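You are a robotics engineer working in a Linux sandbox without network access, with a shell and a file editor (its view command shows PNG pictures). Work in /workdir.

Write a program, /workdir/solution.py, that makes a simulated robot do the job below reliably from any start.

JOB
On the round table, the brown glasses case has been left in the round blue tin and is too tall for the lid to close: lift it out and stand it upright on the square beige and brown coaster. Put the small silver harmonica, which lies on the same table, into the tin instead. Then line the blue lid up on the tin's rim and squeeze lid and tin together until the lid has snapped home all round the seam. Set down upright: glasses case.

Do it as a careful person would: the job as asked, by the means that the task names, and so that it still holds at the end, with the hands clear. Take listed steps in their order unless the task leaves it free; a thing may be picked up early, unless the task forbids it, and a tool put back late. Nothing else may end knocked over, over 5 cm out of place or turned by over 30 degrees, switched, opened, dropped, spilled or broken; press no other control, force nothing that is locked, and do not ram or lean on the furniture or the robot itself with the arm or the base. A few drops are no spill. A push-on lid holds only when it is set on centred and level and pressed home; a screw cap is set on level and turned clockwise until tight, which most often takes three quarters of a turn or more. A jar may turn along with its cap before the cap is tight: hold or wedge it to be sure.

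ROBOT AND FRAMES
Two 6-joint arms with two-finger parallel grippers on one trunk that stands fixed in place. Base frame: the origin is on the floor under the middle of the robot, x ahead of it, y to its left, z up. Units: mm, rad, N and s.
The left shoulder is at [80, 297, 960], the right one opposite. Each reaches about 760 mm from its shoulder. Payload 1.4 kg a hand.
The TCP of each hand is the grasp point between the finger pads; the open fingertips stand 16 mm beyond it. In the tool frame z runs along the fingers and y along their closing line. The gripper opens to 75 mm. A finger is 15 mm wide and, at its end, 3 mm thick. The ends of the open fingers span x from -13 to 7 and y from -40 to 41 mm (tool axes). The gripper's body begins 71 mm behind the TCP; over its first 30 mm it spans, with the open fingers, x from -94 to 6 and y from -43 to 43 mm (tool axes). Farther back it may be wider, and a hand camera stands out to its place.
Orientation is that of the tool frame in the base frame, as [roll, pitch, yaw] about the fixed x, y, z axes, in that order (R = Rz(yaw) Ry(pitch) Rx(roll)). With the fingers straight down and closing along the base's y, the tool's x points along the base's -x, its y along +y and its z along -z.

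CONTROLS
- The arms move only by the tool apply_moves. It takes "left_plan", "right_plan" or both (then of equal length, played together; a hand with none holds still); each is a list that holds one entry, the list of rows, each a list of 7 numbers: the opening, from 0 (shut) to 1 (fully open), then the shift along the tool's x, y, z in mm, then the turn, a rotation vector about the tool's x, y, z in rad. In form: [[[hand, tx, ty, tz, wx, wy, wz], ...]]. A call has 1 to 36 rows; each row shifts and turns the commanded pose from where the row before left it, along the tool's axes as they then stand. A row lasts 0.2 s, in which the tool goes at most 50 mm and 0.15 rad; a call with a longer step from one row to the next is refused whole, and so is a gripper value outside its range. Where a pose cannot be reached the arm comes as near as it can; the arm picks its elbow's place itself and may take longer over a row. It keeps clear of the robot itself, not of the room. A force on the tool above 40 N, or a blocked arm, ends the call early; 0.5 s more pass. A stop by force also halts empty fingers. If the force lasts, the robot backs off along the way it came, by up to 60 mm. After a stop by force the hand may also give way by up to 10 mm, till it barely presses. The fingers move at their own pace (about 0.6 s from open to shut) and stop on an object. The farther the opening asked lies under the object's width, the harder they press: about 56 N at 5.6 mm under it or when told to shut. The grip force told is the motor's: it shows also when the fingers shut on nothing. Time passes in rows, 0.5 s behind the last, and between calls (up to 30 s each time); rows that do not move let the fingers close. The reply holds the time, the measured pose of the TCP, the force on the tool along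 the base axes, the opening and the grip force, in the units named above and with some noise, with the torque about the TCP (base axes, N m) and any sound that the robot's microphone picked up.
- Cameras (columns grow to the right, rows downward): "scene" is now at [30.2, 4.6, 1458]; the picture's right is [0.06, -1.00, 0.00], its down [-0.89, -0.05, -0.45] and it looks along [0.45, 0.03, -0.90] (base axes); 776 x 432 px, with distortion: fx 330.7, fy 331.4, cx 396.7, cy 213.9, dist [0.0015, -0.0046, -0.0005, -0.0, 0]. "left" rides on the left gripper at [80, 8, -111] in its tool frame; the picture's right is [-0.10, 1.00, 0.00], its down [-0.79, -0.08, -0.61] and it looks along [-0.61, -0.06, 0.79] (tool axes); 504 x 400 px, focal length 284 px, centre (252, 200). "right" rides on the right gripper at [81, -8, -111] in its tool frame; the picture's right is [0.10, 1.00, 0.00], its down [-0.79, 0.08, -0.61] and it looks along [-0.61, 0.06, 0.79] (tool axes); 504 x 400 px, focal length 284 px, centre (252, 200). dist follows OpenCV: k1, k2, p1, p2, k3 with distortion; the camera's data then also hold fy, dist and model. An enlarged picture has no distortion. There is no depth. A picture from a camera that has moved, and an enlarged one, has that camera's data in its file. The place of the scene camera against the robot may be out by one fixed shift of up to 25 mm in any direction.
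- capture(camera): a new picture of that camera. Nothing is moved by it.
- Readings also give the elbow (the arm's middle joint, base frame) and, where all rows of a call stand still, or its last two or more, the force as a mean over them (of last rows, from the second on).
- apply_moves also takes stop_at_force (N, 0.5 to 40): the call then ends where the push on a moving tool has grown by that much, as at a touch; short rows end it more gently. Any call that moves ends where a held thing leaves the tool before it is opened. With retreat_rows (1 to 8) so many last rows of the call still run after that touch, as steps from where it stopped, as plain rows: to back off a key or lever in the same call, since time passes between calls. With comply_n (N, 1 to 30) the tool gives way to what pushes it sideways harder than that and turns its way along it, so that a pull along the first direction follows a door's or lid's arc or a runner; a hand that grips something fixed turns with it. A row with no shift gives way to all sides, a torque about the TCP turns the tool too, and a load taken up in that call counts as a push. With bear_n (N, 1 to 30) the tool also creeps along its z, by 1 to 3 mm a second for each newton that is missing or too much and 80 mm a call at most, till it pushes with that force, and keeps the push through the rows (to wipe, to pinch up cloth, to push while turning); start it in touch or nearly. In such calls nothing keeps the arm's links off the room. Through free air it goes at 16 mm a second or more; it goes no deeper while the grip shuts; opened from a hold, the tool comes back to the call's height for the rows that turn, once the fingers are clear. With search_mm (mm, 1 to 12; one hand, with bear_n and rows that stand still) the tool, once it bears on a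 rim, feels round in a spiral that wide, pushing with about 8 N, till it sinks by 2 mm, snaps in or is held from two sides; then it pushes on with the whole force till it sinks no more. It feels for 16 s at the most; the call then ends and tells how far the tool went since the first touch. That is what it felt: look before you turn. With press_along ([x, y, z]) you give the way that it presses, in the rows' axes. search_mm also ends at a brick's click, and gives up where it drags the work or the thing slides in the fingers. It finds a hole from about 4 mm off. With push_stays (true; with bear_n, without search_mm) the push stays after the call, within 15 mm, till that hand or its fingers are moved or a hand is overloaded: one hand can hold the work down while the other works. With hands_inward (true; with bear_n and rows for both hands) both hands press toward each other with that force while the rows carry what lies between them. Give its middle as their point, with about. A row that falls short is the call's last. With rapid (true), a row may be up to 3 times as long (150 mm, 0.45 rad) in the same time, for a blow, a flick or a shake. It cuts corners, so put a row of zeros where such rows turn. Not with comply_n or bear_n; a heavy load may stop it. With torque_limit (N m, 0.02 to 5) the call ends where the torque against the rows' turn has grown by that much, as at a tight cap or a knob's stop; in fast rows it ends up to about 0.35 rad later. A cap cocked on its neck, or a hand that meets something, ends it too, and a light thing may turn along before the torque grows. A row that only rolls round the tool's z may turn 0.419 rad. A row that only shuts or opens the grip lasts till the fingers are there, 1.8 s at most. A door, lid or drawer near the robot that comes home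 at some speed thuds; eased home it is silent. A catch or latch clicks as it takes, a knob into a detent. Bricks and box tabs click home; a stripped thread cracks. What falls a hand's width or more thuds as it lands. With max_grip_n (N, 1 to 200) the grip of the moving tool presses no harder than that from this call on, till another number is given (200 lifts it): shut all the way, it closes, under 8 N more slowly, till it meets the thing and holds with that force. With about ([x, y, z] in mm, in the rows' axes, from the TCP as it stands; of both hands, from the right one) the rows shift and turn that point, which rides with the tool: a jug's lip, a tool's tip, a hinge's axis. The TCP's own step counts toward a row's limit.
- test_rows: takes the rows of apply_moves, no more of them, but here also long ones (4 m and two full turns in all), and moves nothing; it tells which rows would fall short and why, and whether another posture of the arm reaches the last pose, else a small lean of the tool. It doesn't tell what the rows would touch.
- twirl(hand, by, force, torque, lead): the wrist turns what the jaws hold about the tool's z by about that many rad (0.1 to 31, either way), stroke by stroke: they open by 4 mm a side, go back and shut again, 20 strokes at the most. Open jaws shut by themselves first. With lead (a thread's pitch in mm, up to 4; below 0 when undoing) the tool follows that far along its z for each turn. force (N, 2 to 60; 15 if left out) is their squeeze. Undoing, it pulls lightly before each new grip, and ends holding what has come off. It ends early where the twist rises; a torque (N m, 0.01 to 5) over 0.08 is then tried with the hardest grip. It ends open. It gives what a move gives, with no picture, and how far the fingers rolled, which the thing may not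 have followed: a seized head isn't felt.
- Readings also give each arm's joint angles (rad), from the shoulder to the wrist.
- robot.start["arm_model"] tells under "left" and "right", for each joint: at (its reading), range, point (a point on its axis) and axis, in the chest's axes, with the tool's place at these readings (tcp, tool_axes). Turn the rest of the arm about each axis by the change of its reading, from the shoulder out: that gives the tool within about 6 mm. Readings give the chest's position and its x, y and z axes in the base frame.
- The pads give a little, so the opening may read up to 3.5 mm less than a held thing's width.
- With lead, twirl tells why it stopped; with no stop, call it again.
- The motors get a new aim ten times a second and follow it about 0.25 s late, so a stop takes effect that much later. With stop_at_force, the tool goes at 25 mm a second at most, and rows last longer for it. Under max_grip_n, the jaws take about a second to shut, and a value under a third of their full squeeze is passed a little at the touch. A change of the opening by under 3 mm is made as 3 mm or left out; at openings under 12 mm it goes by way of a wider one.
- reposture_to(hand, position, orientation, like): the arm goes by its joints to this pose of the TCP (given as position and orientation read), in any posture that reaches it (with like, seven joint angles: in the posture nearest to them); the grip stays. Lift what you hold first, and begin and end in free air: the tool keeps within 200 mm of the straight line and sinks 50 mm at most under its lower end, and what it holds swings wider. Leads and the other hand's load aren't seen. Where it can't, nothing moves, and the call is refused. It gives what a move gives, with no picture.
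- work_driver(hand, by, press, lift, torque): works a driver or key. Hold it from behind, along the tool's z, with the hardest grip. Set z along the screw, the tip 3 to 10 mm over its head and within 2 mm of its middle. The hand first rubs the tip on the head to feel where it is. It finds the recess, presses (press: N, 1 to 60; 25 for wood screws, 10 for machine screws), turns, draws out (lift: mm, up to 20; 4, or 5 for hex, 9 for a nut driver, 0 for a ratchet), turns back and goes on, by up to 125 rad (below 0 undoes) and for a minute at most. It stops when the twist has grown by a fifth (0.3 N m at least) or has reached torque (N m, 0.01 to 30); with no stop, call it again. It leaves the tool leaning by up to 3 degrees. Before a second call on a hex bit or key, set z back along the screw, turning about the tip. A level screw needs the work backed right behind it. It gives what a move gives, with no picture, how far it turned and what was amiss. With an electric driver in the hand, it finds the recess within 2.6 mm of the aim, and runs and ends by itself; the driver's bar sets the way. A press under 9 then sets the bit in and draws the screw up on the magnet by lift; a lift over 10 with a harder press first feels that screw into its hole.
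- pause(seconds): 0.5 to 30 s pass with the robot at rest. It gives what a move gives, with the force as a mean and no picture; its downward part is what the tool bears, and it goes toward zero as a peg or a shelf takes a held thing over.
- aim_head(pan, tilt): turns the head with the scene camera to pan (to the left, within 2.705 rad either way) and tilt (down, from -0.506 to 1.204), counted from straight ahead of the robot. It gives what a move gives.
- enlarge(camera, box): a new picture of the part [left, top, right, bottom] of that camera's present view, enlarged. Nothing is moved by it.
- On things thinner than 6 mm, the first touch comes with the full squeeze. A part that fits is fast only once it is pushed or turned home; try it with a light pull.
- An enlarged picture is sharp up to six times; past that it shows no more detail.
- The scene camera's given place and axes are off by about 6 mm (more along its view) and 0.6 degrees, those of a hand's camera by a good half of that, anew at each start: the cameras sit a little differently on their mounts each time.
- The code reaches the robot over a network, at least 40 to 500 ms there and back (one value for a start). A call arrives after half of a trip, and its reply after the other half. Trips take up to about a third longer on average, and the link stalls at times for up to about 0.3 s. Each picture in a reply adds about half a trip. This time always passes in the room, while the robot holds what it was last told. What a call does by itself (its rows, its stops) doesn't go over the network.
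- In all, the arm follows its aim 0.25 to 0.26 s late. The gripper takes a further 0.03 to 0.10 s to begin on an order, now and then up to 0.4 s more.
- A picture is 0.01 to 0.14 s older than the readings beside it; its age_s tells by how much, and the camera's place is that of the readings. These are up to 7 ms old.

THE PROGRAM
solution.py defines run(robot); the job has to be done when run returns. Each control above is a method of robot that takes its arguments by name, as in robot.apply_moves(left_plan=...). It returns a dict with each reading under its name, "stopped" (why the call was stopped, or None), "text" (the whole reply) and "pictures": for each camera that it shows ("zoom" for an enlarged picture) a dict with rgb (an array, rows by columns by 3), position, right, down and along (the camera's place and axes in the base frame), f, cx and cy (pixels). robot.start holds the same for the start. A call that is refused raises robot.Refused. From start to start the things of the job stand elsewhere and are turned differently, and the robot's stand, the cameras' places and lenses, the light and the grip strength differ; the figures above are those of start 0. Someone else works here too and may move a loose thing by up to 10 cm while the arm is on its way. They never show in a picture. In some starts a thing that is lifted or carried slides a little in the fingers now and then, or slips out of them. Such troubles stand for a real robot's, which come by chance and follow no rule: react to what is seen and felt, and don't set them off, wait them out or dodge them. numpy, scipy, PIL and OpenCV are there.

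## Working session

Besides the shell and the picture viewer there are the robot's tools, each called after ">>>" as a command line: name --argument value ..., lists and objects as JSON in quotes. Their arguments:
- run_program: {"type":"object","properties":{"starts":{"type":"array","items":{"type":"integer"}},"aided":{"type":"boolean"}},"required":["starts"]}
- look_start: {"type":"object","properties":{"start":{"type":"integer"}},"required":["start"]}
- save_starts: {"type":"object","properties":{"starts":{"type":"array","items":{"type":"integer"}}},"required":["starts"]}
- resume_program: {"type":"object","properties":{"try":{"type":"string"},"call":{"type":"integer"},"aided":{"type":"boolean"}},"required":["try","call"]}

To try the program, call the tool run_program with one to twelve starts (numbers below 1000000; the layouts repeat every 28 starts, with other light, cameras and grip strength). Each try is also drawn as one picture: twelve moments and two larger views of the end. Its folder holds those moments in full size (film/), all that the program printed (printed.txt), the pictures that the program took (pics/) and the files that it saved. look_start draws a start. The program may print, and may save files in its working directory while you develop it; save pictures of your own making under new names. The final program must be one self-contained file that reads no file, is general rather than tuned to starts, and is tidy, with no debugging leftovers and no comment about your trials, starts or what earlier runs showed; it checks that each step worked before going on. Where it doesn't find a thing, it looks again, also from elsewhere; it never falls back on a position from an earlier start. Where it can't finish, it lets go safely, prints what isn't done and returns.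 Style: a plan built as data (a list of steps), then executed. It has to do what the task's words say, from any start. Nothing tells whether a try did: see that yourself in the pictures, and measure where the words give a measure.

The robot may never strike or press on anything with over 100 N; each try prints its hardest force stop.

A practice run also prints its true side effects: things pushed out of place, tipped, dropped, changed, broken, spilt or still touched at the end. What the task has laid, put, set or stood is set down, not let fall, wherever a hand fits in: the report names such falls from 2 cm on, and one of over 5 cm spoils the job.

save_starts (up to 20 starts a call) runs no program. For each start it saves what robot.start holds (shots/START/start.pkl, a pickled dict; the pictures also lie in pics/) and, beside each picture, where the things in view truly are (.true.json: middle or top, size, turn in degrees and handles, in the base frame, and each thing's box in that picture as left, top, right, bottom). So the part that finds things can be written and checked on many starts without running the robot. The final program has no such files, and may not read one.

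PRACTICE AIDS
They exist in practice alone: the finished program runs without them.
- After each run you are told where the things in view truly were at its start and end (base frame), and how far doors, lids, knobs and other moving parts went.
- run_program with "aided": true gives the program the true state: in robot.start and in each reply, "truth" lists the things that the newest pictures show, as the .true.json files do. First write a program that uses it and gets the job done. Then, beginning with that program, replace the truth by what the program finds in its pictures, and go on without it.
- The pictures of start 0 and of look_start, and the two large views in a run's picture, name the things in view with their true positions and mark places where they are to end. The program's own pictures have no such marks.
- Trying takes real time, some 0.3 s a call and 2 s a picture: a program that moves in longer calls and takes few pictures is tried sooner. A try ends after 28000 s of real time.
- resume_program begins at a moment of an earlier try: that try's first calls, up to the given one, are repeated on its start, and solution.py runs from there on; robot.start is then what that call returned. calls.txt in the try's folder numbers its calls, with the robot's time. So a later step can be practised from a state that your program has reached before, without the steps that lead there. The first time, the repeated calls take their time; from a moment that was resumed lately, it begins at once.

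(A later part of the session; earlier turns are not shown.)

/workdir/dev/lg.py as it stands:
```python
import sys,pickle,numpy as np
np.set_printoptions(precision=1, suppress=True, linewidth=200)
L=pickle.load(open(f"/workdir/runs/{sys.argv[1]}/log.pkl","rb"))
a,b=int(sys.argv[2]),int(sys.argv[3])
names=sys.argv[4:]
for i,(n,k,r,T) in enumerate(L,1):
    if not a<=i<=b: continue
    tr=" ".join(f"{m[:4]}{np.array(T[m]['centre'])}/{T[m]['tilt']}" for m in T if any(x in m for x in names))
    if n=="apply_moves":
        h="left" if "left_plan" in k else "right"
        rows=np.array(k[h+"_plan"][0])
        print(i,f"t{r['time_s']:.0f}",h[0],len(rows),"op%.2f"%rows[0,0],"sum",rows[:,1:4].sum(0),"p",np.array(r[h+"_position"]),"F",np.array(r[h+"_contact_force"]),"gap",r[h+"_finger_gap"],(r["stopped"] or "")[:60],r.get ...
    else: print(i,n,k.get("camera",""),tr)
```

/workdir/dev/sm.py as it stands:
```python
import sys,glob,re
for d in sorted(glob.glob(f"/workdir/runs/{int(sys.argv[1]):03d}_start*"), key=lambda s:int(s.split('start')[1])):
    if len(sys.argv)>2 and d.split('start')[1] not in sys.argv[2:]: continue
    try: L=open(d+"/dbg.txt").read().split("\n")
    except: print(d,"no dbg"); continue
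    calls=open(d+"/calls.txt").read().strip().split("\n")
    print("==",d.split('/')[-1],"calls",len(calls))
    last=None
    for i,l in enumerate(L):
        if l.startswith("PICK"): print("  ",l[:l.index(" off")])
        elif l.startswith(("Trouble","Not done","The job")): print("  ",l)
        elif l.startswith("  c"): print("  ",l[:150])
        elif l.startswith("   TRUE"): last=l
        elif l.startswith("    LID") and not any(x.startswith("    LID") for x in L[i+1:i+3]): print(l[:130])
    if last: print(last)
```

>>> run_program --starts '[2,5,12,6,10,11]' --aided true

```text
start 2: the program ran to its end; ended at 205 s after 150 calls; force stops 0; side effects: none; picture: runs/018_start2/film.png
truly, at the start (base frame, mm): glasses case middle [380.0, 280.0, 709.0], turned 90.0 degrees; coaster middle [515.0, 170.0, 662.0], turned 90.0 degrees; harmonica middle [595.0, 17.0, 670.0], turned 73.0 degrees; biscuit tin top [380.0, 280.0, 664.0], turned 90.0 degrees; biscuit tin middle [380.0, 280.0, 702.0], turned 90.0 degrees; controller piano seventh b key middle [360.0, 578.0, 758.0], slid to -0.0 (shut 0.0, open 10.0); controller piano seventh a key middle [335.0, 576.0, 758.0], slid to -0.0 (shut 0.0, open 10.0); controller piano seventh g key middle [310.0, 574.0, 758.0], slid to -0.0 (shut 0.0, open 10.0); controller piano eighth c key middle [380.0, 589.0, 758.0], slid to -0.0 (shut 0.0, open 10.0); controller piano seventh f key middle [284.0, 571.0, 758.0], slid to -0.0 (shut 0.0, open 10.0); controller piano seventh e key middle [265.0, 571.0, 758.0], slid to -0.0 (shut 0.0, open 10.0); controller piano seventh a sharp key middle [346.0, 612.0, 770.0], slid to -0.0 (shut 0.0, open 10.0); controller piano seventh g sharp key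 middle [319.0, 610.0, 770.0], slid to -0.0 (shut 0.0, open 10.0); lid middle [340.0, 70.0, 677.0], turned 90.0 degrees; stand magnifier middle [570.0, 310.0, 733.0], turned 82.0 degrees; controller piano sixth b key middle [195.0, 564.0, 758.0], slid to -0.0 (shut 0.0, open 10.0)
truly, at the end (base frame, mm): glasses case middle [516.0, 170.0, 710.0], turned 90.0 degrees; coaster middle [515.0, 170.0, 662.0], turned 90.0 degrees; biscuit tin middle [380.0, 280.0, 702.0], turned 90.0 degrees; mixer keys level knob middle [448.0, -373.0, 896.0], turned to 162.0 degrees (shut 0.0, open 270.0); mixer gain knob middle [425.0, -413.0, 896.0], turned to 108.0 degrees (shut 0.0, open 270.0); mixer spare plug middle [470.0, -407.0, 945.0], turned 60.0 degrees; mixer mic plug middle [455.0, -432.0, 945.0], turned 60.0 degrees; controller piano seventh d key middle [240.0, 569.0, 758.0], slid to -0.0 (shut 0.0, open 10.0); controller piano seventh c key middle [214.0, 567.0, 758.0], slid to -0.0 (shut 0.0, open 10.0); controller piano seventh e key middle [265.0, 571.0, 758.0], slid to -0.0 (shut 0.0, open 10.0); controller piano sixth b key middle [195.0, 564.0, 758.0], slid to -0.0 (shut 0.0, open 10.0); controller piano seventh f key middle [284.0, 571.0, 758.0], slid to -0.0 (shut 0.0, open 10.0); controller piano sixth a key middle [170.0, 562.0, 758.0], slid to -0.0 (shut 0.0, open 10.0); controller piano seventh g key middle [310.0, 574.0, 758.0], slid to -0.0 (shut 0.0, open 10.0); controller piano seventh c sharp key middle [223.0, 601.0, 770.0], slid to -0.0 (shut 0.0, open 10.0); controller piano seventh d sharp key middle [251.0, 604.0, 770.0], slid to -0.0 (shut 0.0, open 10.0)
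truly, parts that move: controller piano seventh b key slides from 0 (shut) to 10 (open) mm: -0 at the start, -0 to -0 on the way, -0 at the end; controller piano seventh a key slides from 0 (shut) to 10 (open) mm: -0 at the start, -0 to -0 on the way, -0 at the end; controller piano seventh g key slides from 0 (shut) to 10 (open) mm: -0 at the start, -0 to -0 on the way, -0 at the end; controller piano eighth c key slides from 0 (shut) to 10 (open) mm: -0 at the start, -0 to -0 on the way, -0 at the end; controller piano seventh f key slides from 0 (shut) to 10 (open) mm: -0 at the start, -0 to -0 on the way, -0 at the end; controller piano seventh e key slides from 0 (shut) to 10 (open) mm: -0 at the start, -0 to -0 on the way, -0 at the end; controller piano seventh a sharp key slides from 0 (shut) to 10 (open) mm: -0 at the start, -0 to -0 on the way, -0 at the end; controller piano seventh g sharp key slides from 0 (shut) to 10 (open) mm: -0 at the start, -0 to -0 on the way, -0 at the end
Trouble: the lid slipped out of the fingers
The job is done.

start 5: the program ran to its end; ended at 122 s after 110 calls; force stops 0; side effects: none; picture: runs/018_start5/film.png
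truly, at the start (base frame, mm): glasses case middle [480.0, 280.0, 709.0], turned 90.0 degrees; coaster middle [615.0, 170.0, 662.0], turned 90.0 degrees; harmonica middle [677.0, 17.0, 670.0], turned 60.0 degrees; biscuit tin top [480.0, 280.0, 664.0], turned 90.0 degrees; biscuit tin middle [480.0, 280.0, 702.0], turned 90.0 degrees; lid middle [440.0, 70.0, 677.0], turned 90.0 degrees; controller piano seventh d key middle [340.0, 569.0, 758.0], slid to -0.0 (shut 0.0, open 10.0); controller piano seventh c key middle [314.0, 567.0, 758.0], slid to -0.0 (shut 0.0, open 10.0); controller piano sixth b key middle [295.0, 564.0, 758.0], slid to -0.0 (shut 0.0, open 10.0); controller piano seventh e key middle [365.0, 571.0, 758.0], slid to -0.0 (shut 0.0, open 10.0); controller piano seventh f key middle [384.0, 571.0, 758.0], slid to -0.0 (shut 0.0, open 10.0); controller piano sixth a key middle [270.0, 562.0, 758.0], slid to -0.0 (shut 0.0, open 10.0); controller piano seventh g key middle [410.0, 574.0, 758.0], slid to -0.0 (shut 0.0, open 10.0); controller piano sixth g key middle [245.0, 559.0, 758.0], slid to -0.0 (shut 0.0, open 10.0); controller piano seventh a key middle [435.0, 576.0, 758.0], slid to -0.0 (shut 0.0, open 10.0); controller piano sixth f key middle [220.0, 557.0, 758.0], slid to -0.0 (shut 0.0, open 10.0)
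truly, at the end (base frame, mm): glasses case middle [480.0, 280.0, 709.0], turned 90.0 degrees; coaster middle [615.0, 170.0, 662.0], turned 90.0 degrees; harmonica middle [677.0, 17.0, 670.0], turned 60.0 degrees; biscuit tin middle [480.0, 280.0, 702.0], turned 90.0 degrees; controller piano sixth g key middle [245.0, 559.0, 758.0], slid to -0.0 (shut 0.0, open 10.0); controller piano sixth f key middle [220.0, 557.0, 758.0], slid to -0.0 (shut 0.0, open 10.0); controller piano sixth a key middle [270.0, 562.0, 758.0], slid to -0.0 (shut 0.0, open 10.0); controller piano sixth e key middle [201.0, 557.0, 758.0], slid to -0.0 (shut 0.0, open 10.0); controller piano sixth b key middle [295.0, 564.0, 758.0], slid to -0.0 (shut 0.0, open 10.0); controller piano sixth d key middle [175.0, 555.0, 758.0], slid to -0.0 (shut 0.0, open 10.0); controller piano sixth f sharp key middle [228.0, 593.0, 770.0], slid to -0.0 (shut 0.0, open 10.0); controller piano sixth g sharp key middle [255.0, 595.0, 770.0], slid to -0.0 (shut 0.0, open 10.0); controller piano seventh c key middle [314.0, 567.0, 758.0], slid to -0.0 (shut 0.0, open 10.0); controller piano sixth a sharp key middle [281.0, 598.0, 770.0], slid to -0.0 (shut 0.0, open 10.0); controller piano sixth d sharp key middle [186.0, 589.0, 770.0], slid to -0.0 (shut 0.0, open 10.0); controller piano seventh d key middle [340.0, 569.0, 758.0], slid to -0.0 (shut 0.0, open 10.0)
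truly, parts that move: controller piano seventh d key slides from 0 (shut) to 10 (open) mm: -0 at the start, -0 to -0 on the way, -0 at the end; controller piano seventh c key slides from 0 (shut) to 10 (open) mm: -0 at the start, -0 to -0 on the way, -0 at the end; controller piano sixth b key slides from 0 (shut) to 10 (open) mm: -0 at the start, -0 to -0 on the way, -0 at the end; controller piano seventh e key slides from 0 (shut) to 10 (open) mm: -0 at the start, -0 to -0 on the way, -0 at the end; controller piano seventh f key slides from 0 (shut) to 10 (open) mm: -0 at the start, -0 to -0 on the way, -0 at the end; controller piano sixth a key slides from 0 (shut) to 10 (open) mm: -0 at the start, -0 to -0 on the way, -0 at the end; controller piano seventh g key slides from 0 (shut) to 10 (open) mm: -0 at the start, -0 to -0 on the way, -0 at the end; controller piano sixth g key slides from 0 (shut) to 10 (open) mm: -0 at the start, -0 to -0 on the way, -0 at the end
Trouble: the harmonica is not where it was
Trouble: there is no way to move the harmonica
Trouble: there is no way to move the harmonica
Trouble: there is no way to move the harmonica
Trouble: there is no way to move the harmonica
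Trouble: there is no way to move the harmonica
Trouble: there is no way to move the harmonica
Trouble: there is no way to move the harmonica
Trouble: there is no way to move the harmonica
Trouble: there is no way to move the harmonica
Trouble: there is no way to move the harmonica
Trouble: there is no way to move the harmonica
Trouble: there is no way to move the harmonica
Trouble: there is no way to move the harmonica
Not done: bring the harmonica within reach of the hand at the tin; stand the glasses case on the coaster; lay the harmonica in the tin; line the lid up and press it home

start 12: the program ran to its end; ended at 300 s after 176 calls; force stops 0; side effects: none; picture: runs/018_start12/film.png
truly, at the start (base frame, mm): glasses case middle [480.0, 230.0, 709.0], turned 90.0 degrees; coaster middle [615.0, 120.0, 662.0], turned 90.0 degrees; harmonica middle [590.0, -28.0, 670.0], turned -86.0 degrees; biscuit tin top [480.0, 230.0, 664.0], turned 90.0 degrees; biscuit tin middle [480.0, 230.0, 702.0], turned 90.0 degrees; lid middle [440.0, 20.0, 677.0], turned 90.0 degrees; controller piano sixth b key middle [295.0, 514.0, 758.0], slid to -0.0 (shut 0.0, open 10.0); controller piano sixth a key middle [270.0, 512.0, 758.0], slid to -0.0 (shut 0.0, open 10.0); controller piano seventh c key middle [314.0, 517.0, 758.0], slid to -0.0 (shut 0.0, open 10.0); controller piano sixth g key middle [245.0, 509.0, 758.0], slid to -0.0 (shut 0.0, open 10.0); controller piano seventh d key middle [340.0, 519.0, 758.0], slid to -0.0 (shut 0.0, open 10.0); controller piano sixth f key middle [220.0, 507.0, 758.0], slid to -0.0 (shut 0.0, open 10.0); controller piano seventh e key middle [365.0, 521.0, 758.0], slid to -0.0 (shut 0.0, open 10.0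); controller piano sixth e key middle [201.0, 507.0, 758.0], slid to -0.0 (shut 0.0, open 10.0); controller piano seventh f key middle [385.0, 521.0, 758.0], slid to -0.0 (shut 0.0, open 10.0); controller piano sixth a sharp key middle [281.0, 548.0, 770.0], slid to -0.0 (shut 0.0, open 10.0)
truly, at the end (base frame, mm): glasses case middle [616.0, 120.0, 710.0], turned -180.0 degrees; coaster middle [615.0, 120.0, 662.0], turned 90.0 degrees; biscuit tin middle [480.0, 230.0, 702.0], turned 90.0 degrees; controller piano sixth g key middle [245.0, 509.0, 758.0], slid to -0.0 (shut 0.0, open 10.0); controller piano sixth f key middle [220.0, 507.0, 758.0], slid to -0.0 (shut 0.0, open 10.0); controller piano sixth a key middle [270.0, 512.0, 758.0], slid to -0.0 (shut 0.0, open 10.0); controller piano sixth f sharp key middle [228.0, 543.0, 770.0], slid to -0.0 (shut 0.0, open 10.0); controller piano sixth g sharp key middle [255.0, 545.0, 770.0], slid to -0.0 (shut 0.0, open 10.0); controller piano sixth e key middle [201.0, 507.0, 758.0], slid to -0.0 (shut 0.0, open 10.0); controller piano sixth b key middle [295.0, 514.0, 758.0], slid to -0.0 (shut 0.0, open 10.0); controller piano sixth a sharp key middle [281.0, 548.0, 770.0], slid to -0.0 (shut 0.0, open 10.0); controller piano sixth d sharp key middle [186.0, 539.0, 770.0], slid to -0.0 (shut 0.0, open 10.0); controller piano sixth d key middle [175.0, 505.0, 758.0], slid to -0.0 (shut 0.0, open 10.0); controller piano seventh c key middle [314.0, 517.0, 758.0], slid to -0.0 (shut 0.0, open 10.0); controller piano seventh c sharp key middle [323.0, 552.0, 770.0], slid to -0.0 (shut 0.0, open 10.0); controller piano seventh d key middle [340.0, 519.0, 758.0], slid to -0.0 (shut 0.0, open 10.0)
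truly, parts that move: controller piano sixth b key slides from 0 (shut) to 10 (open) mm: -0 at the start, -0 to -0 on the way, -0 at the end; controller piano sixth a key slides from 0 (shut) to 10 (open) mm: -0 at the start, -0 to -0 on the way, -0 at the end; controller piano seventh c key slides from 0 (shut) to 10 (open) mm: -0 at the start, -0 to -0 on the way, -0 at the end; controller piano sixth g key slides from 0 (shut) to 10 (open) mm: -0 at the start, -0 to -0 on the way, -0 at the end; controller piano seventh d key slides from 0 (shut) to 10 (open) mm: -0 at the start, -0 to -0 on the way, -0 at the end; controller piano sixth f key slides from 0 (shut) to 10 (open) mm: -0 at the start, -0 to -0 on the way, -0 at the end; controller piano seventh e key slides from 0 (shut) to 10 (open) mm: -0 at the start, -0 to -0 on the way, -0 at the end; controller piano sixth e key slides from 0 (shut) to 10 (open) mm: -0 at the start, -0 to -0 on the way, -0 at the end
Trouble: the harmonica slipped out of the fingers
Trouble: the lid slipped out of the fingers
The job is done.

start 6: the program ran to its end; ended at 240 s after 142 calls; force stops 0; side effects: none; picture: runs/018_start6/film.png
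truly, at the start (base frame, mm): glasses case middle [430.0, 230.0, 709.0], turned 90.0 degrees; coaster middle [565.0, 120.0, 662.0], turned 90.0 degrees; harmonica middle [571.0, 3.0, 670.0], turned -95.0 degrees; biscuit tin top [430.0, 230.0, 664.0], turned 90.0 degrees; biscuit tin middle [430.0, 230.0, 702.0], turned 90.0 degrees; lid middle [390.0, 20.0, 677.0], turned 90.0 degrees; controller piano sixth b key middle [245.0, 514.0, 758.0], slid to -0.0 (shut 0.0, open 10.0); controller piano seventh c key middle [264.0, 517.0, 758.0], slid to -0.0 (shut 0.0, open 10.0); controller piano seventh d key middle [290.0, 519.0, 758.0], slid to -0.0 (shut 0.0, open 10.0); controller piano sixth a key middle [220.0, 512.0, 758.0], slid to -0.0 (shut 0.0, open 10.0); controller piano seventh e key middle [315.0, 521.0, 758.0], slid to -0.0 (shut 0.0, open 10.0); controller piano seventh f key middle [335.0, 521.0, 758.0], slid to -0.0 (shut 0.0, open 10.0); controller piano sixth g key middle [195.0, 509.0, 758.0], slid to -0.0 (shut 0.0, open 10.0); controller piano seventh g key middle [360.0, 524.0, 758.0], slid to -0.0 (shut 0.0, open 10.0); controller piano seventh a key middle [385.0, 526.0, 758.0], slid to -0.0 (shut 0.0, open 10.0); controller piano seventh c sharp key middle [273.0, 551.0, 770.0], slid to -0.0 (shut 0.0, open 10.0)
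truly, at the end (base frame, mm): glasses case middle [564.0, 120.0, 710.0], turned -180.0 degrees; coaster middle [565.0, 120.0, 662.0], turned 90.0 degrees; biscuit tin middle [430.0, 230.0, 702.0], turned 90.0 degrees; controller piano sixth b key middle [245.0, 514.0, 758.0], slid to -0.0 (shut 0.0, open 10.0); controller piano sixth a key middle [220.0, 512.0, 758.0], slid to -0.0 (shut 0.0, open 10.0); controller piano seventh c key middle [264.0, 517.0, 758.0], slid to -0.0 (shut 0.0, open 10.0); controller piano sixth a sharp key middle [231.0, 548.0, 770.0], slid to -0.0 (shut 0.0, open 10.0); controller piano sixth g key middle [195.0, 509.0, 758.0], slid to -0.0 (shut 0.0, open 10.0); controller piano seventh d key middle [290.0, 519.0, 758.0], slid to -0.0 (shut 0.0, open 10.0); controller piano seventh c sharp key middle [273.0, 551.0, 770.0], slid to -0.0 (shut 0.0, open 10.0); controller piano sixth g sharp key middle [205.0, 545.0, 770.0], slid to -0.0 (shut 0.0, open 10.0); controller piano sixth f key middle [170.0, 507.0, 758.0], slid to -0.0 (shut 0.0, open 10.0); controller piano seventh e key middle [315.0, 521.0, 758.0], slid to -0.0 (shut 0.0, open 10.0); controller piano seventh d sharp key middle [301.0, 554.0, 770.0], slid to -0.0 (shut 0.0, open 10.0); controller piano sixth f sharp key middle [178.0, 543.0, 770.0], slid to -0.0 (shut 0.0, open 10.0); controller piano seventh f key middle [335.0, 521.0, 758.0], slid to -0.0 (shut 0.0, open 10.0)
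truly, parts that move: controller piano sixth b key slides from 0 (shut) to 10 (open) mm: -0 at the start, -0 to -0 on the way, -0 at the end; controller piano seventh c key slides from 0 (shut) to 10 (open) mm: -0 at the start, -0 to -0 on the way, -0 at the end; controller piano seventh d key slides from 0 (shut) to 10 (open) mm: -0 at the start, -0 to -0 on the way, -0 at the end; controller piano sixth a key slides from 0 (shut) to 10 (open) mm: -0 at the start, -0 to -0 on the way, -0 at the end; controller piano seventh e key slides from 0 (shut) to 10 (open) mm: -0 at the start, -0 to -0 on the way, -0 at the end; controller piano seventh f key slides from 0 (shut) to 10 (open) mm: -0 at the start, -0 to -0 on the way, -0 at the end; controller piano sixth g key slides from 0 (shut) to 10 (open) mm: -0 at the start, -0 to -0 on the way, -0 at the end; controller piano seventh g key slides from 0 (shut) to 10 (open) mm: -0 at the start, -0 to -0 on the way, -0 at the end
Trouble: the harmonica is not where it was
The job is done.

start 10: the program ran to its end; ended at 239 s after 148 calls; force stops 0; side effects: none; picture: runs/018_start10/film.png
truly, at the start (base frame, mm): glasses case middle [430.0, 230.0, 709.0], turned 90.0 degrees; coaster middle [565.0, 120.0, 662.0], turned 90.0 degrees; harmonica middle [549.0, -35.0, 670.0], turned -70.0 degrees; biscuit tin top [430.0, 230.0, 664.0], turned 90.0 degrees; biscuit tin middle [430.0, 230.0, 702.0], turned 90.0 degrees; lid middle [390.0, 20.0, 677.0], turned 90.0 degrees; controller piano seventh d key middle [290.0, 519.0, 758.0], slid to -0.0 (shut 0.0, open 10.0); controller piano seventh c key middle [264.0, 516.0, 758.0], slid to -0.0 (shut 0.0, open 10.0); controller piano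 seventh e key middle [316.0, 521.0, 758.0], slid to -0.0 (shut 0.0, open 10.0); controller piano sixth b key middle [246.0, 514.0, 758.0], slid to -0.0 (shut 0.0, open 10.0); controller piano seventh f key middle [335.0, 521.0, 758.0], slid to -0.0 (shut 0.0, open 10.0); controller piano sixth a key middle [220.0, 511.0, 758.0], slid to -0.0 (shut 0.0, open 10.0); controller piano seventh g key middle [360.0, 524.0, 758.0], slid to -0.0 (shut 0.0, open 10.0); controller piano seventh a key middle [385.0, 526.0, 758.0], slid to -0.0 (shut 0.0, open 10.0); controller piano sixth f key middle [170.0, 507.0, 758.0], slid to -0.0 (shut 0.0, open 10.0); controller piano seventh b key middle [410.0, 528.0, 758.0], slid to -0.0 (shut 0.0, open 10.0)
truly, at the end (base frame, mm): glasses case middle [561.0, 121.0, 710.0], turned 180.0 degrees; coaster middle [565.0, 120.0, 662.0], turned 90.0 degrees; biscuit tin middle [430.0, 230.0, 702.0], turned 90.0 degrees; controller piano sixth b key middle [246.0, 514.0, 758.0], slid to -0.0 (shut 0.0, open 10.0); controller piano sixth a key middle [220.0, 511.0, 758.0], slid to -0.0 (shut 0.0, open 10.0); controller piano seventh c key middle [264.0, 516.0, 758.0], slid to -0.0 (shut 0.0, open 10.0); controller piano sixth a sharp key middle [231.0, 548.0, 770.0], slid to -0.0 (shut 0.0, open 10.0); controller piano sixth g key middle [195.0, 509.0, 758.0], slid to -0.0 (shut 0.0, open 10.0); controller piano seventh d key middle [290.0, 519.0, 758.0], slid to -0.0 (shut 0.0, open 10.0); controller piano sixth g sharp key middle [205.0, 545.0, 770.0], slid to -0.0 (shut 0.0, open 10.0); controller piano seventh c sharp key middle [273.0, 551.0, 770.0], slid to -0.0 (shut 0.0, open 10.0); controller piano sixth f key middle [170.0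, 507.0, 758.0], slid to -0.0 (shut 0.0, open 10.0); controller piano sixth f sharp key middle [178.0, 543.0, 770.0], slid to -0.0 (shut 0.0, open 10.0); controller piano seventh e key middle [316.0, 521.0, 758.0], slid to -0.0 (shut 0.0, open 10.0); controller piano seventh d sharp key middle [301.0, 554.0, 770.0], slid to -0.0 (shut 0.0, open 10.0); controller piano seventh f key middle [335.0, 521.0, 758.0], slid to -0.0 (shut 0.0, open 10.0)
truly, parts that move: controller piano seventh d key slides from 0 (shut) to 10 (open) mm: -0 at the start, -0 to -0 on the way, -0 at the end; controller piano seventh c key slides from 0 (shut) to 10 (open) mm: -0 at the start, -0 to -0 on the way, -0 at the end; controller piano seventh e key slides from 0 (shut) to 10 (open) mm: -0 at the start, -0 to -0 on the way, -0 at the end; controller piano sixth b key slides from 0 (shut) to 10 (open) mm: -0 at the start, -0 to -0 on the way, -0 at the end; controller piano seventh f key slides from 0 (shut) to 10 (open) mm: -0 at the start, -0 to -0 on the way, -0 at the end; controller piano sixth a key slides from 0 (shut) to 10 (open) mm: -0 at the start, -0 to -0 on the way, -0 at the end; controller piano seventh g key slides from 0 (shut) to 10 (open) mm: -0 at the start, -0 to -0 on the way, -0 at the end; controller piano seventh a key slides from 0 (shut) to 10 (open) mm: -0 at the start, -0 to -0 on the way, -0 at the end
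Trouble: the harmonica is not where it was
The job is done.

start 11: the program ran to its end; ended at 245 s after 155 calls; force stops 0; side effects: none; picture: runs/018_start11/film.png
truly, at the start (base frame, mm): glasses case middle [380.0, 280.0, 709.0], turned 90.0 degrees; coaster middle [515.0, 170.0, 662.0], turned 90.0 degrees; harmonica middle [588.0, -6.0, 670.0], turned 157.0 degrees; biscuit tin top [380.0, 280.0, 664.0], turned 90.0 degrees; biscuit tin middle [380.0, 280.0, 702.0], turned 90.0 degrees; lid middle [340.0, 70.0, 677.0], turned 90.0 degrees; controller piano seventh a key middle [335.0, 576.0, 758.0], slid to -0.0 (shut 0.0, open 10.0); controller piano seventh b key middle [360.0, 578.0, 758.0], slid to -0.0 (shut 0.0, open 10.0); controller piano seventh g key middle [310.0, 574.0, 758.0], slid to -0.0 (shut 0.0, open 10.0); stand magnifier middle [570.0, 310.0, 733.0], turned 82.0 degrees; controller piano seventh f key middle [285.0, 571.0, 758.0], slid to -0.0 (shut 0.0, open 10.0); controller piano seventh e key middle [266.0, 571.0, 758.0], slid to -0.0 (shut 0.0, open 10.0); controller piano eighth c key middle [380.0, 589.0, 758.0], slid to -0.0 (shut 0.0, open 10.0); controller piano seventh a sharp key middle [346.0, 612.0, 770.0], slid to -0.0 (shut 0.0, open 10.0); controller piano seventh g sharp key middle [319.0, 610.0, 770.0], slid to -0.0 (shut 0.0, open 10.0); controller piano seventh f sharp key middle [293.0, 607.0, 770.0], slid to -0.0 (shut 0.0, open 10.0)
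truly, at the end (base frame, mm): glasses case middle [514.0, 170.0, 710.0], turned -89.0 degrees; coaster middle [515.0, 170.0, 662.0], turned 90.0 degrees; biscuit tin middle [380.0, 280.0, 702.0], turned 90.0 degrees; mixer gain knob middle [425.0, -413.0, 896.0], turned to 108.0 degrees (shut 0.0, open 270.0); mixer keys plug middle [488.0, -381.0, 938.0], turned 60.0 degrees; mixer spare plug middle [470.0, -407.0, 945.0], turned 60.0 degrees; controller piano seventh d key middle [240.0, 569.0, 758.0], slid to -0.0 (shut 0.0, open 10.0); controller piano seventh c key middle [214.0, 566.0, 758.0], slid to -0.0 (shut 0.0, open 10.0); controller piano seventh e key middle [266.0, 571.0, 758.0], slid to -0.0 (shut 0.0, open 10.0); controller piano sixth b key middle [196.0, 564.0, 758.0], slid to -0.0 (shut 0.0, open 10.0); mixer mic plug middle [455.0, -433.0, 945.0], turned 60.0 degrees; controller piano seventh f key middle [285.0, 571.0, 758.0], slid to -0.0 (shut 0.0, open 10.0); controller piano sixth a key middle [170.0, 561.0, 758.0], slid to -0.0 (shut 0.0, open 10.0); controller piano seventh g key middle [310.0, 574.0, 758.0], slid to -0.0 (shut 0.0, open 10.0); controller piano seventh c sharp key middle [223.0, 601.0, 770.0], slid to -0.0 (shut 0.0, open 10.0); controller piano seventh d sharp key middle [251.0, 604.0, 770.0], slid to -0.0 (shut 0.0, open 10.0)
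truly, parts that move: controller piano seventh a key slides from 0 (shut) to 10 (open) mm: -0 at the start, -0 to -0 on the way, -0 at the end; controller piano seventh b key slides from 0 (shut) to 10 (open) mm: -0 at the start, -0 to -0 on the way, -0 at the end; controller piano seventh g key slides from 0 (shut) to 10 (open) mm: -0 at the start, -0 to -0 on the way, -0 at the end; controller piano seventh f key slides from 0 (shut) to 10 (open) mm: -0 at the start, -0 to -0 on the way, -0 at the end; controller piano seventh e key slides from 0 (shut) to 10 (open) mm: -0 at the start, -0 to -0 on the way, -0 at the end; controller piano eighth c key slides from 0 (shut) to 10 (open) mm: -0 at the start, -0 to -0 on the way, -0 at the end; controller piano seventh a sharp key slides from 0 (shut) to 10 (open) mm: -0 at the start, -0 to -0 on the way, -0 at the end; controller piano seventh g sharp key slides from 0 (shut) to 10 (open) mm: -0 at the start, -0 to -0 on the way, -0 at the end
Trouble: the harmonica slipped out of the fingers
Trouble: the harmonica slipped out of the fingers
The job is done.
```

```bash
cd /workdir/dev && python3 sm.py 18; python3 slide.py 18
```

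```text
== 018_start2 calls 150
   PICK harmonica right cost 69 gap 74 [595.4  -1.  682.9  52.4  45.   -0. ]
   PICK case left cost 34 gap 74 [386.8 268.3 724.8 -88.9   0.   -0. ]
   PICK harmonica left cost 14 gap 58 [286.4  58.4 701.1 -79.5  10.   -0. ]
   PICK lid left cost 0 gap 50 [344.7  57.8 700.8 -45.   -0.    0. ]
     c107 t156 l p [339.5  59.8 812.3] F [-0.1 -0.5  0.3] gap 0.0 42.2 stopped in row 8 (left hand): the held thing left the tool; the commanded pose is 
   Trouble: the lid slipped out of the fingers
   PICK lid left cost 0 gap 50 [342.8  55.4 700.8 -45.   -0.   -0. ]
    LID off [-0.4 -0.2 74.7] axis [0.4 0.2] TRUE (array([ 1.,  0., 72.]), 0, [380.0, 280.0])
     c143 t199 l p [384.7 280.6 763.4] F [-6.2 -0.9 13.9] gap 44.2 0.1  ['heard: snap']
   The job is done.
   TRUE tin [380. 280. 660.] lid [ 0.  0. 71.] 136/0 coa [ 135. -110.    0.] 90/0 cas [ 136. -110.    5.] 90/0 har [-17.   0.   4.] -180/0
== 018_start5 calls 110
   PICK harmonica right cost 208 gap 74 [656.4 -29.2 696.8  29.7  45.   -0. ]
   Trouble: the harmonica is not where it was
   Trouble: there is no way to move the harmonica
   Trouble: there is no way to move the harmonica
   Trouble: there is no way to move the harmonica
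   Trouble: there is no way to move the harmonica
   Trouble: there is no way to move the harmonica
   Trouble: there is no way to move the harmonica
   Trouble: there is no way to move the harmonica
   Trouble: there is no way to move the harmonica
   Trouble: there is no way to move the harmonica
   Trouble: there is no way to move the harmonica
   Trouble: there is no way to move the harmonica
   Trouble: there is no way to move the harmonica
   Trouble: there is no way to move the harmonica
   Not done: bring the harmonica within reach of the hand at the tin; stand the glasses case on the coaster; lay the harmonica in the tin; line the lid up and press it home
   TRUE tin [480. 280. 660.] lid [ -40. -210.    0.] 90/0 coa [ 135. -110.    0.] 90/0 cas [0. 0. 4.] 90/0 har [ 197. -263.    0.] 60/0
== 018_start6 calls 142
   PICK harmonica right cost 71 gap 74 [583.4   8.5 697.7  66.3  45.   -0. ]
   Trouble: the harmonica is not where it was
   PICK harmonica right cost 35 gap 74 [526.7 -62.3 699.2  84.4  20.    0. ]
   PICK case left cost 37 gap 74 [441.5 243.3 740.7 -88.8  25.    0. ]
   PICK harmonica left cost 17 gap 58 [ 347.4   41.8  715.6 -100.3    5.     0. ]
   PICK lid left cost 0 gap 50 [403.1  29.  715.6 -45.   -0.   -0. ]
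    LID off [-0.5 -0.1 73.9] axis [-0.5  0.1] TRUE (array([ 1.,  0., 73.]), 1, [430.0, 230.0])
     c134 t229 l p [438.3 226.3 762.4] F [-6.2  1.1 13.4] gap 43.9 0.0  ['heard: snap']
   The job is done.
   TRUE tin [430. 230. 660.] lid [ 0.  0. 71.] 120/0 coa [ 135. -110.    0.] 90/0 cas [ 134. -110.    5.] -180/0 har [-15.   1.   4.] -1/0
== 018_start10 calls 148
   PICK harmonica left cost 51 gap 74 [560.3 -32.1 688.3 -50.3  35.   -0. ]
   Trouble: the harmonica is not where it was
   PICK harmonica left cost 45 gap 74 [534.  -74.2 687.9 -72.9  40.   -0. ]
   PICK case left cost 37 gap 74 [443.3 232.1 730.3 -89.   25.    0. ]
   PICK harmonica left cost 14 gap 44 [356.  -13.7 705.2 -60.4   5.   -0. ]
   PICK lid left cost 0 gap 50 [402.6  18.6 705.2 -45.   -0.   -0. ]
    LID off [-0.7 -0.4 74.6] axis [-0.7  0.2] TRUE (array([ 1.,  0., 73.]), 1, [430.0, 230.0])
     c140 t229 l p [440.7 224.5 762.7] F [-5.4  0.7 12.4] gap 43.9 0.1  ['heard: snap']
   The job is done.
   TRUE tin [430. 230. 660.] lid [ 0.  0. 70.] 120/0 coa [ 135. -110.    0.] 90/0 cas [ 131. -109.    5.] 180/0 har [-15.   1.   4.] 0/0
== 018_start11 calls 155
   PICK case left cost 36 gap 74 [375.9 275.  725.9  90.5  -0.    0. ]
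   PICK harmonica left cost 32 gap 74 [567.4  -7.4 685.  -23.7  35.   -0. ]
     c60 t102 l p [576.8 -12.3 783. ] F [ 0.3  1.  -0.4] gap 0.0 41.0 stopped in row 8 (left hand): the held thing left the tool; the commanded pose is n
   Trouble: the harmonica slipped out of the fingers
   PICK harmonica left cost 33 gap 74 [562.2  -1.4 685.  -36.7  35.   -0. ]
     c80 t133 l p [567.   -4.  813.6] F [ 0.8  0.3 -0.4] gap 0.0 46.1 stopped in row 9 (left hand): the held thing left the tool; the commanded pose is n
   Trouble: the harmonica slipped out of the fingers
   PICK harmonica left cost 27 gap 74 [552.9  13.  685.3 -28.8  30.   -0. ]
   PICK lid left cost 0 gap 50 [333.6  65.1 701.9 -30.   -0.    0. ]
    LID off [-0.6 -0.4 75.6] axis [0.6 0.1] TRUE (array([ 1.,  0., 73.]), 1, [380.0, 280.0])
     c148 t237 l p [390.5 279.9 762. ] F [-4.4  0.5 13.5] gap 43.7 0.0  ['heard: snap']
   The job is done.
   TRUE tin [380. 280. 660.] lid [ 0.  0. 71.] 120/0 coa [ 135. -110.    0.] 90/0 cas [ 134. -110.    5.] -89/0 har [-2. -1.  4.] 180/0
== 018_start12 calls 176
   PICK harmonica right cost 78 gap 74 [603.2 -24.2 691.5  73.7  45.   -0. ]
     c27 t48 r p [593.2 -24.  739.4] F [-1.7 -1.   0.6] gap 0.0 46.3 stopped in row 6 (right hand): the held thing left the tool; the commanded pose is n
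   Trouble: the harmonica slipped out of the fingers
   PICK harmonica right cost 60 gap 74 [603.8 -24.2 692.1  63.8  40.   -0. ]
   PICK case left cost 63 gap 74 [494.3 243.4 734.3 -88.9  30.    0. ]
   PICK harmonica left cost 28 gap 44 [458.8 -26.4 710.    0.7  20.    0. ]
   PICK lid left cost 4 gap 50 [452.5  29.7 710.3 -30.   10.   -0. ]
     c123 t221 l p [438.2  14.5 780.5] F [ 0.   0.  -0.1] gap 0.0 46.0 stopped in row 6 (left hand): the held thing left the tool; the commanded pose is 
   Trouble: the lid slipped out of the fingers
   PICK lid left cost 4 gap 50 [450.5  31.8 709.9 -60.    5.   -0. ]
    LID off [-0.7 -0.4 74.7] axis [ 0.5 -0.2] TRUE (array([ 1.,  0., 73.]), 1, [480.0, 230.0])
     c168 t290 l p [486.2 226.8 764.9] F [-7.3  2.  12.9] gap 43.7 0.1  ['heard: snap']
   The job is done.
   TRUE tin [480. 230. 660.] lid [ 0.  0. 72.] 133/0 coa [ 135. -110.    0.] 90/0 cas [ 136. -110.    5.] -180/0 har [-19.   0.   4.] -180/0
018_start2
    c83(+2) slid harm [-11.  -3.  -2.] tilt 2 h119
    c107(+1) LOST lid at [338.  68. 677.] tilt 0 stopped in row 8 (le
    c124(+2) slid lid [-5. -6. -3.] tilt 7 h137
018_start5
018_start6
    c21 MOVED harm [-59. -72.   0.]
    c63(+3) slid glas [3. 5. 1.] tilt 3 h125
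    c89(+2) slid harm [-8. -3. -1.] tilt 2 h111
    c115(+2) slid lid [-1. -7. -1.] tilt 7 h136
018_start10
    c21 MOVED harm [-28. -43.   0.]
    c69(+3) slid glas [2. 4. 3.] tilt 4 h118
    c95(+2) slid harm [-5. -7. -4.] tilt 1 h117
    c121(+2) slid lid [-1. -8. -2.] tilt 7 h134
018_start11
    c30(+3) slid glas [12. -1. -2.] tilt 2 h125
    c60(+1) LOST harm at [581.  -3. 670.] tilt 0 stopped in row 8 (le
    c80(+1) LOST harm at [573.  13. 670.] tilt 0 stopped in row 9 (le
    c101(+2) slid harm [-3. -7. -2.] tilt 2 h140
    c129(+2) slid lid [ -1. -11.  -1.] tilt 6 h133
018_start12
    c27(+1) LOST harm at [591. -28. 670.] tilt 0 stopped in row 6 (ri
    c44(+2) slid harm [-10.  -9.   7.] tilt 0 h65
    c70(+3) slid glas [1. 6. 6.] tilt 2 h122
    c98(+2) slid harm [ 2. -6. -2.] tilt 1 h114
    c123(+1) LOST lid at [437.  22. 677.] tilt 0 stopped in row 6 (le
```

```bash
cd /workdir/dev && cat ../runs/018_start5/dbg.txt | head -30 | cut -c1-220; echo; grep -n "PICK\|gripped\|look#\|Trouble" ../runs/018_start11/dbg.txt | sed -n 10,40p | cut -c1-220; python3 lg.py 018_start11 52 82 harm
```

```text
SURVEY#1 tin [485.9 271.5 676.7] lid [ -40.5 -209.9    0. ] 0 coa [ 134.7 -110.4    0. ] -0 cas [0.8 0.7 4. ] 90 har [ 195.6 -263.4    0. ] 60 missing []
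   TRUE tin [480. 280. 660.] lid [ -40. -210.    0.] 90/0 coa [ 135. -110.    0.] 90/0 cas [0. 0. 4.] 90/0 har [ 197. -263.    0.] 60/0
    calibrated True [-0.  -2.   3.2 -0.1  0.   0.2]
 look#2 l [429.6 189.8 927.5 -14.8  -6.4   1.5] err [10.1 -8.9 16.9  2.  -0.3  1.3] tin58/63 cas45/45 lid63/63 tab37/37 har24/24 coa33/33
    calibrated True [ 1.8  2.7 -1.1 -0.2 -0.   0.2]
 look#3 r [340.7 -46.1 928.5  38.6  -4.8  -1.3] err [ 9.2  5.7 18.   0.1 -2.7 -3.6] tin24/30 cas7/7 lid59/60 tab37/38 coa40/40
Next: bring the harmonica within reach of the hand at the tin
PICK harmonica right cost 208 gap 74 [656.4 -29.2 696.8  29.7  45.   -0. ] off [-44.9   2.8  20.1] goal [ -0.  -58.   17.5] 0 twist -30 leeway [  4.1 287.5  -0.1] [175.3  61.3   0.7]
 look#4 r [643.3 -36.  754.   29.7  43.5   1.6] err [-2.1 -0.7 26.   1.8 -2.  -3.7] har34/36 coa27/27 tab12/15
 look#5 r [656.9 -32.6 728.6  30.2  44.7   0.7] err [-1.7 -3.  30.   2.2 -1.8 -3.8] har5/35 coa15/23 tab5/15
Trouble: the harmonica is not where it was
SURVEY#6 tin [485.9 271.5 676.7] lid [ -40.5 -209.9    0. ] 0 coa [ 134.7 -110.3    0. ] -0 cas [0.8 0.6 4. ] 91 har [ 195.7 -263.1    0. ] 60 missing []
   TRUE tin [480. 280. 660.] lid [ -40. -210.    0.] 90/0 coa [ 135. -110.    0.] 90/0 cas [0. 0. 4.] 90/0 har [ 197. -263.    0.] 60/0
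Next: bring the harmonica within reach of the hand at the tin
Trouble: there is no way to move the harmonica
SURVEY#7 tin [485.9 271.5 676.7] lid [ -40.5 -209.9    0. ] 0 coa [ 134.7 -110.3    0. ] -0 cas [0.8 0.7 4. ] 91 har [ 195.7 -263.1    0. ] 60 missing []
   TRUE tin [480. 280. 660.] lid [ -40. -210.    0.] 90/0 coa [ 135. -110.    0.] 90/0 cas [0. 0. 4.] 90/0 har [ 197. -263.    0.] 60/0
Next: bring the harmonica within reach of the hand at the tin
Trouble: there is no way to move the harmonica
SURVEY#8 tin [485.9 271.5 676.7] lid [ -40.5 -209.9    0. ] 0 coa [ 134.7 -110.3    0. ] -0 cas [0.8 0.7 4. ] 91 har [ 195.7 -263.1    0. ] 60 missing []
   TRUE tin [480. 280. 660.] lid [ -40. -210.    0.] 90/0 coa [ 135. -110.    0.] 90/0 cas [0. 0. 4.] 90/0 har [ 197. -263.    0.] 60/0
Next: bring the harmonica within reach of the hand at the tin
Trouble: there is no way to move the harmonica
SURVEY#9 tin [485.9 271.5 676.7] lid [ -40.5 -209.9    0. ] -0 coa [ 134.7 -110.3    0. ] -0 cas [0.8 0.7 4. ] 91 har [ 195.7 -263.1    0. ] 60 missing []
   TRUE tin [480. 280. 660.] lid [ -40. -210.    0.] 90/0 coa [ 135. -110.    0.] 90/0 cas [0. 0. 4.] 90/0 har [ 197. -263.    0.] 60/0
Next: bring the harmonica within reach of the hand at the tin
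Trouble: there is no way to move the harmonica
SURVEY#10 tin [485.9 271.5 676.7] lid [ -40.5 -209.9    0. ] -0 coa [ 134.7 -110.3    0. ] -0 cas [0.8 0.6 4. ] 91 har [ 195.7 -263.1    0. ] 60 missing []
   TRUE tin [480. 280. 660.] lid [ -40. -210.    0.] 90/0 coa [ 135. -110.    0.] 90/0 cas [0. 0. 4.] 90/0 har [ 197. -263.    0.] 60/0
Next: bring the harmonica within reach of the hand at the tin

19: look#9 l [507.9 164.  740.7 -90.1  -0.2  -0.3] err [-7.4  3.3  1.9  2.8  2.7  4.3] lid20/21 tab0/4 coa23/23 tin15/15
23:PICK harmonica left cost 32 gap 74 [567.4  -7.4 685.  -23.7  35.   -0. ] off [14.6 -0.  21. ] goal [0. 0. 4.] 180 twist 0 leeway [ 35.9 230.   -0.1] [319.6  43.2  -0. ]
24: look#11 l [582.8  -3.6 770.9 -23.4  36.8  -1. ] err [-2.5  2.5 -1.7  1.5  3.   4.1] tab12/14 har22/24
25: look#12 l [561.5  -6.  719.3 -23.1  35.7  -0.5] err [-7.5  5.8  0.1  0.9  2.6  4.1] tab14/15 har36/36
26: look#13 l [567.6  -7.3 713.9 -23.   35.1  -0.2] err [-8.8  5.4  0.1  0.8  2.7  4. ] tab13/15 har36/36
27: look#14 l [566.3  -6.5 684.  -23.1  34.5  -0. ] err [-9.1  4.8 -0.8  0.9  2.8  3.9] tab7/11 har30/36
28:    gripped gap 27.1 grip change [ 0.4  0.  -0.9  0.  -0.2  0. ]
30:Trouble: the harmonica slipped out of the fingers
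34:PICK harmonica left cost 33 gap 74 [562.2  -1.4 685.  -36.7  35.   -0. ] off [14.6 -0.  21. ] goal [0. 0. 4.] 180 twist 0 leeway [ 35.5 242.1   0.2] [314.3  48.5  -0. ]
35: look#16 l [571.3   7.4 742.  -36.2  36.5  -0.1] err [-6.   5.9 -3.3 -0.2  2.1  4.1] tab17/17 har35/36
36: look#17 l [561.8  -2.3 717.  -36.8  35.1   0.1] err [-5.9  6.2 -3.1 -0.2  2.2  3.9] tab15/16 har36/36
37: look#18 l [560.2  -4.6 681.7 -36.   34.4  -0.5] err [-4.4  5.6 -5.  -0.   2.5  4. ] tab10/12 har34/36
38: look#19 l [561.9  -1.9 683.9 -36.3  34.6   0.1] err [-4.3  4.1 -5.7  0.2  2.5  4.3] tab10/13 har36/36
39:    gripped gap 27.1 grip change [-0.2  0.  -1.2  0.  -0.2  0. ]
41:Trouble: the harmonica slipped out of the fingers
45:PICK harmonica left cost 27 gap 74 [552.9  13.  685.3 -28.8  30.   -0. ] off [14.  -0.  21.4] goal [0. 0. 4.] 180 twist 0 leeway [ 35.9 239.8   0.1] [301.2  50.2  -0. ]
46: look#21 l [564.7  17.1 767.4 -28.4  31.3   0.2] err [-1.1  3.6 -3.9  0.2  2.2  4.3] tab16/17 har27/28
47: look#22 l [546.1  16.6 717.7 -29.3  30.1   0. ] err [-5.4  6.1 -1.5 -0.2  1.8  4. ] tab11/13 har34/36
48: look#23 l [553.1  12.9 715.8 -28.   30.2  -0.1] err [-6.2  6.7 -1.  -0.1  1.9  3.7] tab11/13 har35/36
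49: look#24 l [549.6  14.3 686.  -27.9  29.1   0.4] err [-7.7  7.   0.1  0.3  2.   3.6] tab7/10 har34/36
50: look#25 l [553.8  12.8 686.3 -27.8  30.    0.5] err [-9.4  6.7  0.5  0.5  2.   3.6] tab7/10 har33/36
51:    gripped gap 27.1 grip change [ 0.3  0.  -0.1 -0.   0.3  0. ]
52: look#26 l [366.2 263.9 823.9   0.8  30.6  -2.2] err [-7.2 -2.7 -1.3 -1.1  2.5  3.8] tab10/11 tin36/37 lid11/11 cas23/24 coa4/5
53: look#27 l [360.2 273.7 732.2   0.2  29.3  -0.4] err [-6.7 -4.6  1.4 -1.1  2.4  4. ] lid2/2 tab4/4 cas6/6 tin46/46
54: look#28 l [361.4 275.  704.9  -0.1  30.9   0.1] err [-6.3 -4.6  2.2 -1.3  2.3  4.1] lid1/1 cas4/5 tin28/28
58:PICK lid left cost 0 gap 50 [333.6  65.1 701.9 -30.   -0.    0. ] off [ 0.  0. 38.] goal [ 0.  0. 72.] 30 twist 0 leeway [126.1  82.4  -0.1] [164.5 108.8   0. ]
59: look#30 l [339.   87.9 752.6 -30.2  -1.1   4.9] err [-1.6  7.2  3.5  3.2  0.1  4.1] tab8/8 tin19/19 lid43/43 cas21/23 coa14/18
60: look#31 l [333.8  65.7 725.1 -29.7  -0.2   0.3] err [-1.7  7.7  2.4  3.5  0.4  4.2] tab5/6 tin8/8 lid38/38 cas19/19 coa10/11
61: look#32 l [334.1  65.4 703.4 -29.9   0.    0.1] err [-2.1  7.   2.7  3.5  0.7  4.2] tab5/5 tin8/8 lid37/37 cas16/16 coa10/11
62:    gripped gap 19.8 grip change [ 0.8  0.   1.6 -0.   0.1  0. ]
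63: look#33 l [357.  260.6 837.    0.2   6.5  -1.2] err [-7.3 -5.4  3.3  2.1  1.2  4.1] lid63/71 tin24/45
52 capture left harm[588.  -6. 670.]/0
53 t92 l 10 op0.99 sum [48.4 -9.7 36.1] p [569.  -11.8 719.2] F [-1.7  0.7  0.8] gap 74.3   harm[588.  -6. 670.]/0
54 capture left harm[588.  -6. 670.]/0
55 t94 l 4 op0.99 sum [-5.3  5.5  7.3] p [576.4 -12.7 713.8] F [-4.2  3.4  0.6] gap 74.3   harm[588.  -6. 670.]/0
56 capture left harm[588.  -6. 670.]/0
57 t97 l 7 op0.99 sum [16.5  0.3 23.2] p [575.4 -11.3 684.8] F [-8.1  5.   4.6] gap 74.3   harm[588.  -6. 670.]/0
58 capture left harm[588.  -6. 670.]/0
59 t99 l 2 op0.00 sum [0. 0. 0.] p [577.5 -12.9 685.4] F [ 0.7 -0.8 -0.1] gap 27.1   harm[588.  -7. 671.]/0
60 t102 l 11 op0.00 sum [ -99.     0.7 -116.9] p [576.8 -12.3 783. ] F [ 0.3  1.  -0.4] gap 0.0 stopped in row 8 (left hand): the held thing left the tool;   harm[581.  -3. 670.]/0
61 t103 l 2 op0.33 sum [0. 0. 0.] p [576.8 -12.1 783. ] F [-0.6  0.1  0.3] gap 25.1   harm[581.  -3. 670.]/0
62 t109 l 24 op0.33 sum [ 306.   335.1 -365.8] p [ 251.   417.4 1021.4] F [-1.2 -1.1 -1.6] gap 25.1   harm[581.  -3. 670.]/0
63 enlarge scene harm[581.  -3. 670.]/0
64 enlarge scene harm[581.  -3. 670.]/0
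65 enlarge scene harm[581.  -3. 670.]/0
66 enlarge scene harm[581.  -3. 670.]/0
67 enlarge scene harm[581.  -3. 670.]/0
68 enlarge scene harm[581.  -3. 670.]/0
69 t117 l 24 op0.99 sum [-319.2 -285.5  404.4] p [577.3   1.5 745.3] F [-6.2  3.5  1.8] gap 74.1   harm[581.  -3. 670.]/0
70 capture left harm[581.  -3. 670.]/0
71 t120 l 7 op0.99 sum [ 17.7 -12.5  20. ] p [567.7  -8.5 720.1] F [-2.5  2.5  2.3] gap 74.1   harm[581.  -3. 670.]/0
72 capture left harm[581.  -3. 670.]/0
73 t122 l 7 op0.99 sum [19.6 -0.5 25.4] p [564.5  -7.2 685.2] F [-10.    6.9   4.2] gap 74.1   harm[581.  -3. 670.]/0
74 t124 l 5 op0.99 sum [-10.1   6.4  -4.5] p [571.1  -6.1 688.4] F [-2.2  1.3  0.4] gap 74.1   harm[581.  -3. 670.]/0
75 t126 l 5 op0.99 sum [-3.1 -9.  -4.4] p [564.6 -10.2 686.7] F [ 0.2 -1.  -2.1] gap 74.1   harm[581.  -3. 670.]/0
76 capture left harm[581.  -3. 670.]/0
77 t128 l 4 op0.99 sum [-1.1  7.9 -3.6] p [566.2  -6.  689.6] F [ 5.1 -3.9 -3. ] gap 74.1   harm[581.  -3. 670.]/0
78 capture left harm[581.  -3. 670.]/0
79 t130 l 2 op0.00 sum [0. 0. 0.] p [566.2  -5.6 689.7] F [ 4.6 -2.7 -0.2] gap 27.1   harm[579.  -5. 671.]/0
80 t133 l 11 op0.00 sum [ -82.6    3.9 -112.5] p [567.   -4.  813.6] F [ 0.8  0.3 -0.4] gap 0.0 stopped in row 9 (left hand): the held thing left the tool;   harm[573.  13. 670.]/0
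81 t134 l 2 op0.33 sum [0. 0. 0.] p [567.   -4.1 813.7] F [-1.   0.2 -0.2] gap 25.1   harm[573.  13. 670.]/0
82 t140 l 23 op0.33 sum [ 340.4  281.7 -338.7] p [ 250.6  421.4 1018. ] F [-3.1 -2.2 -3.2] gap 25.1   harm[573.  13. 670.]/0
```

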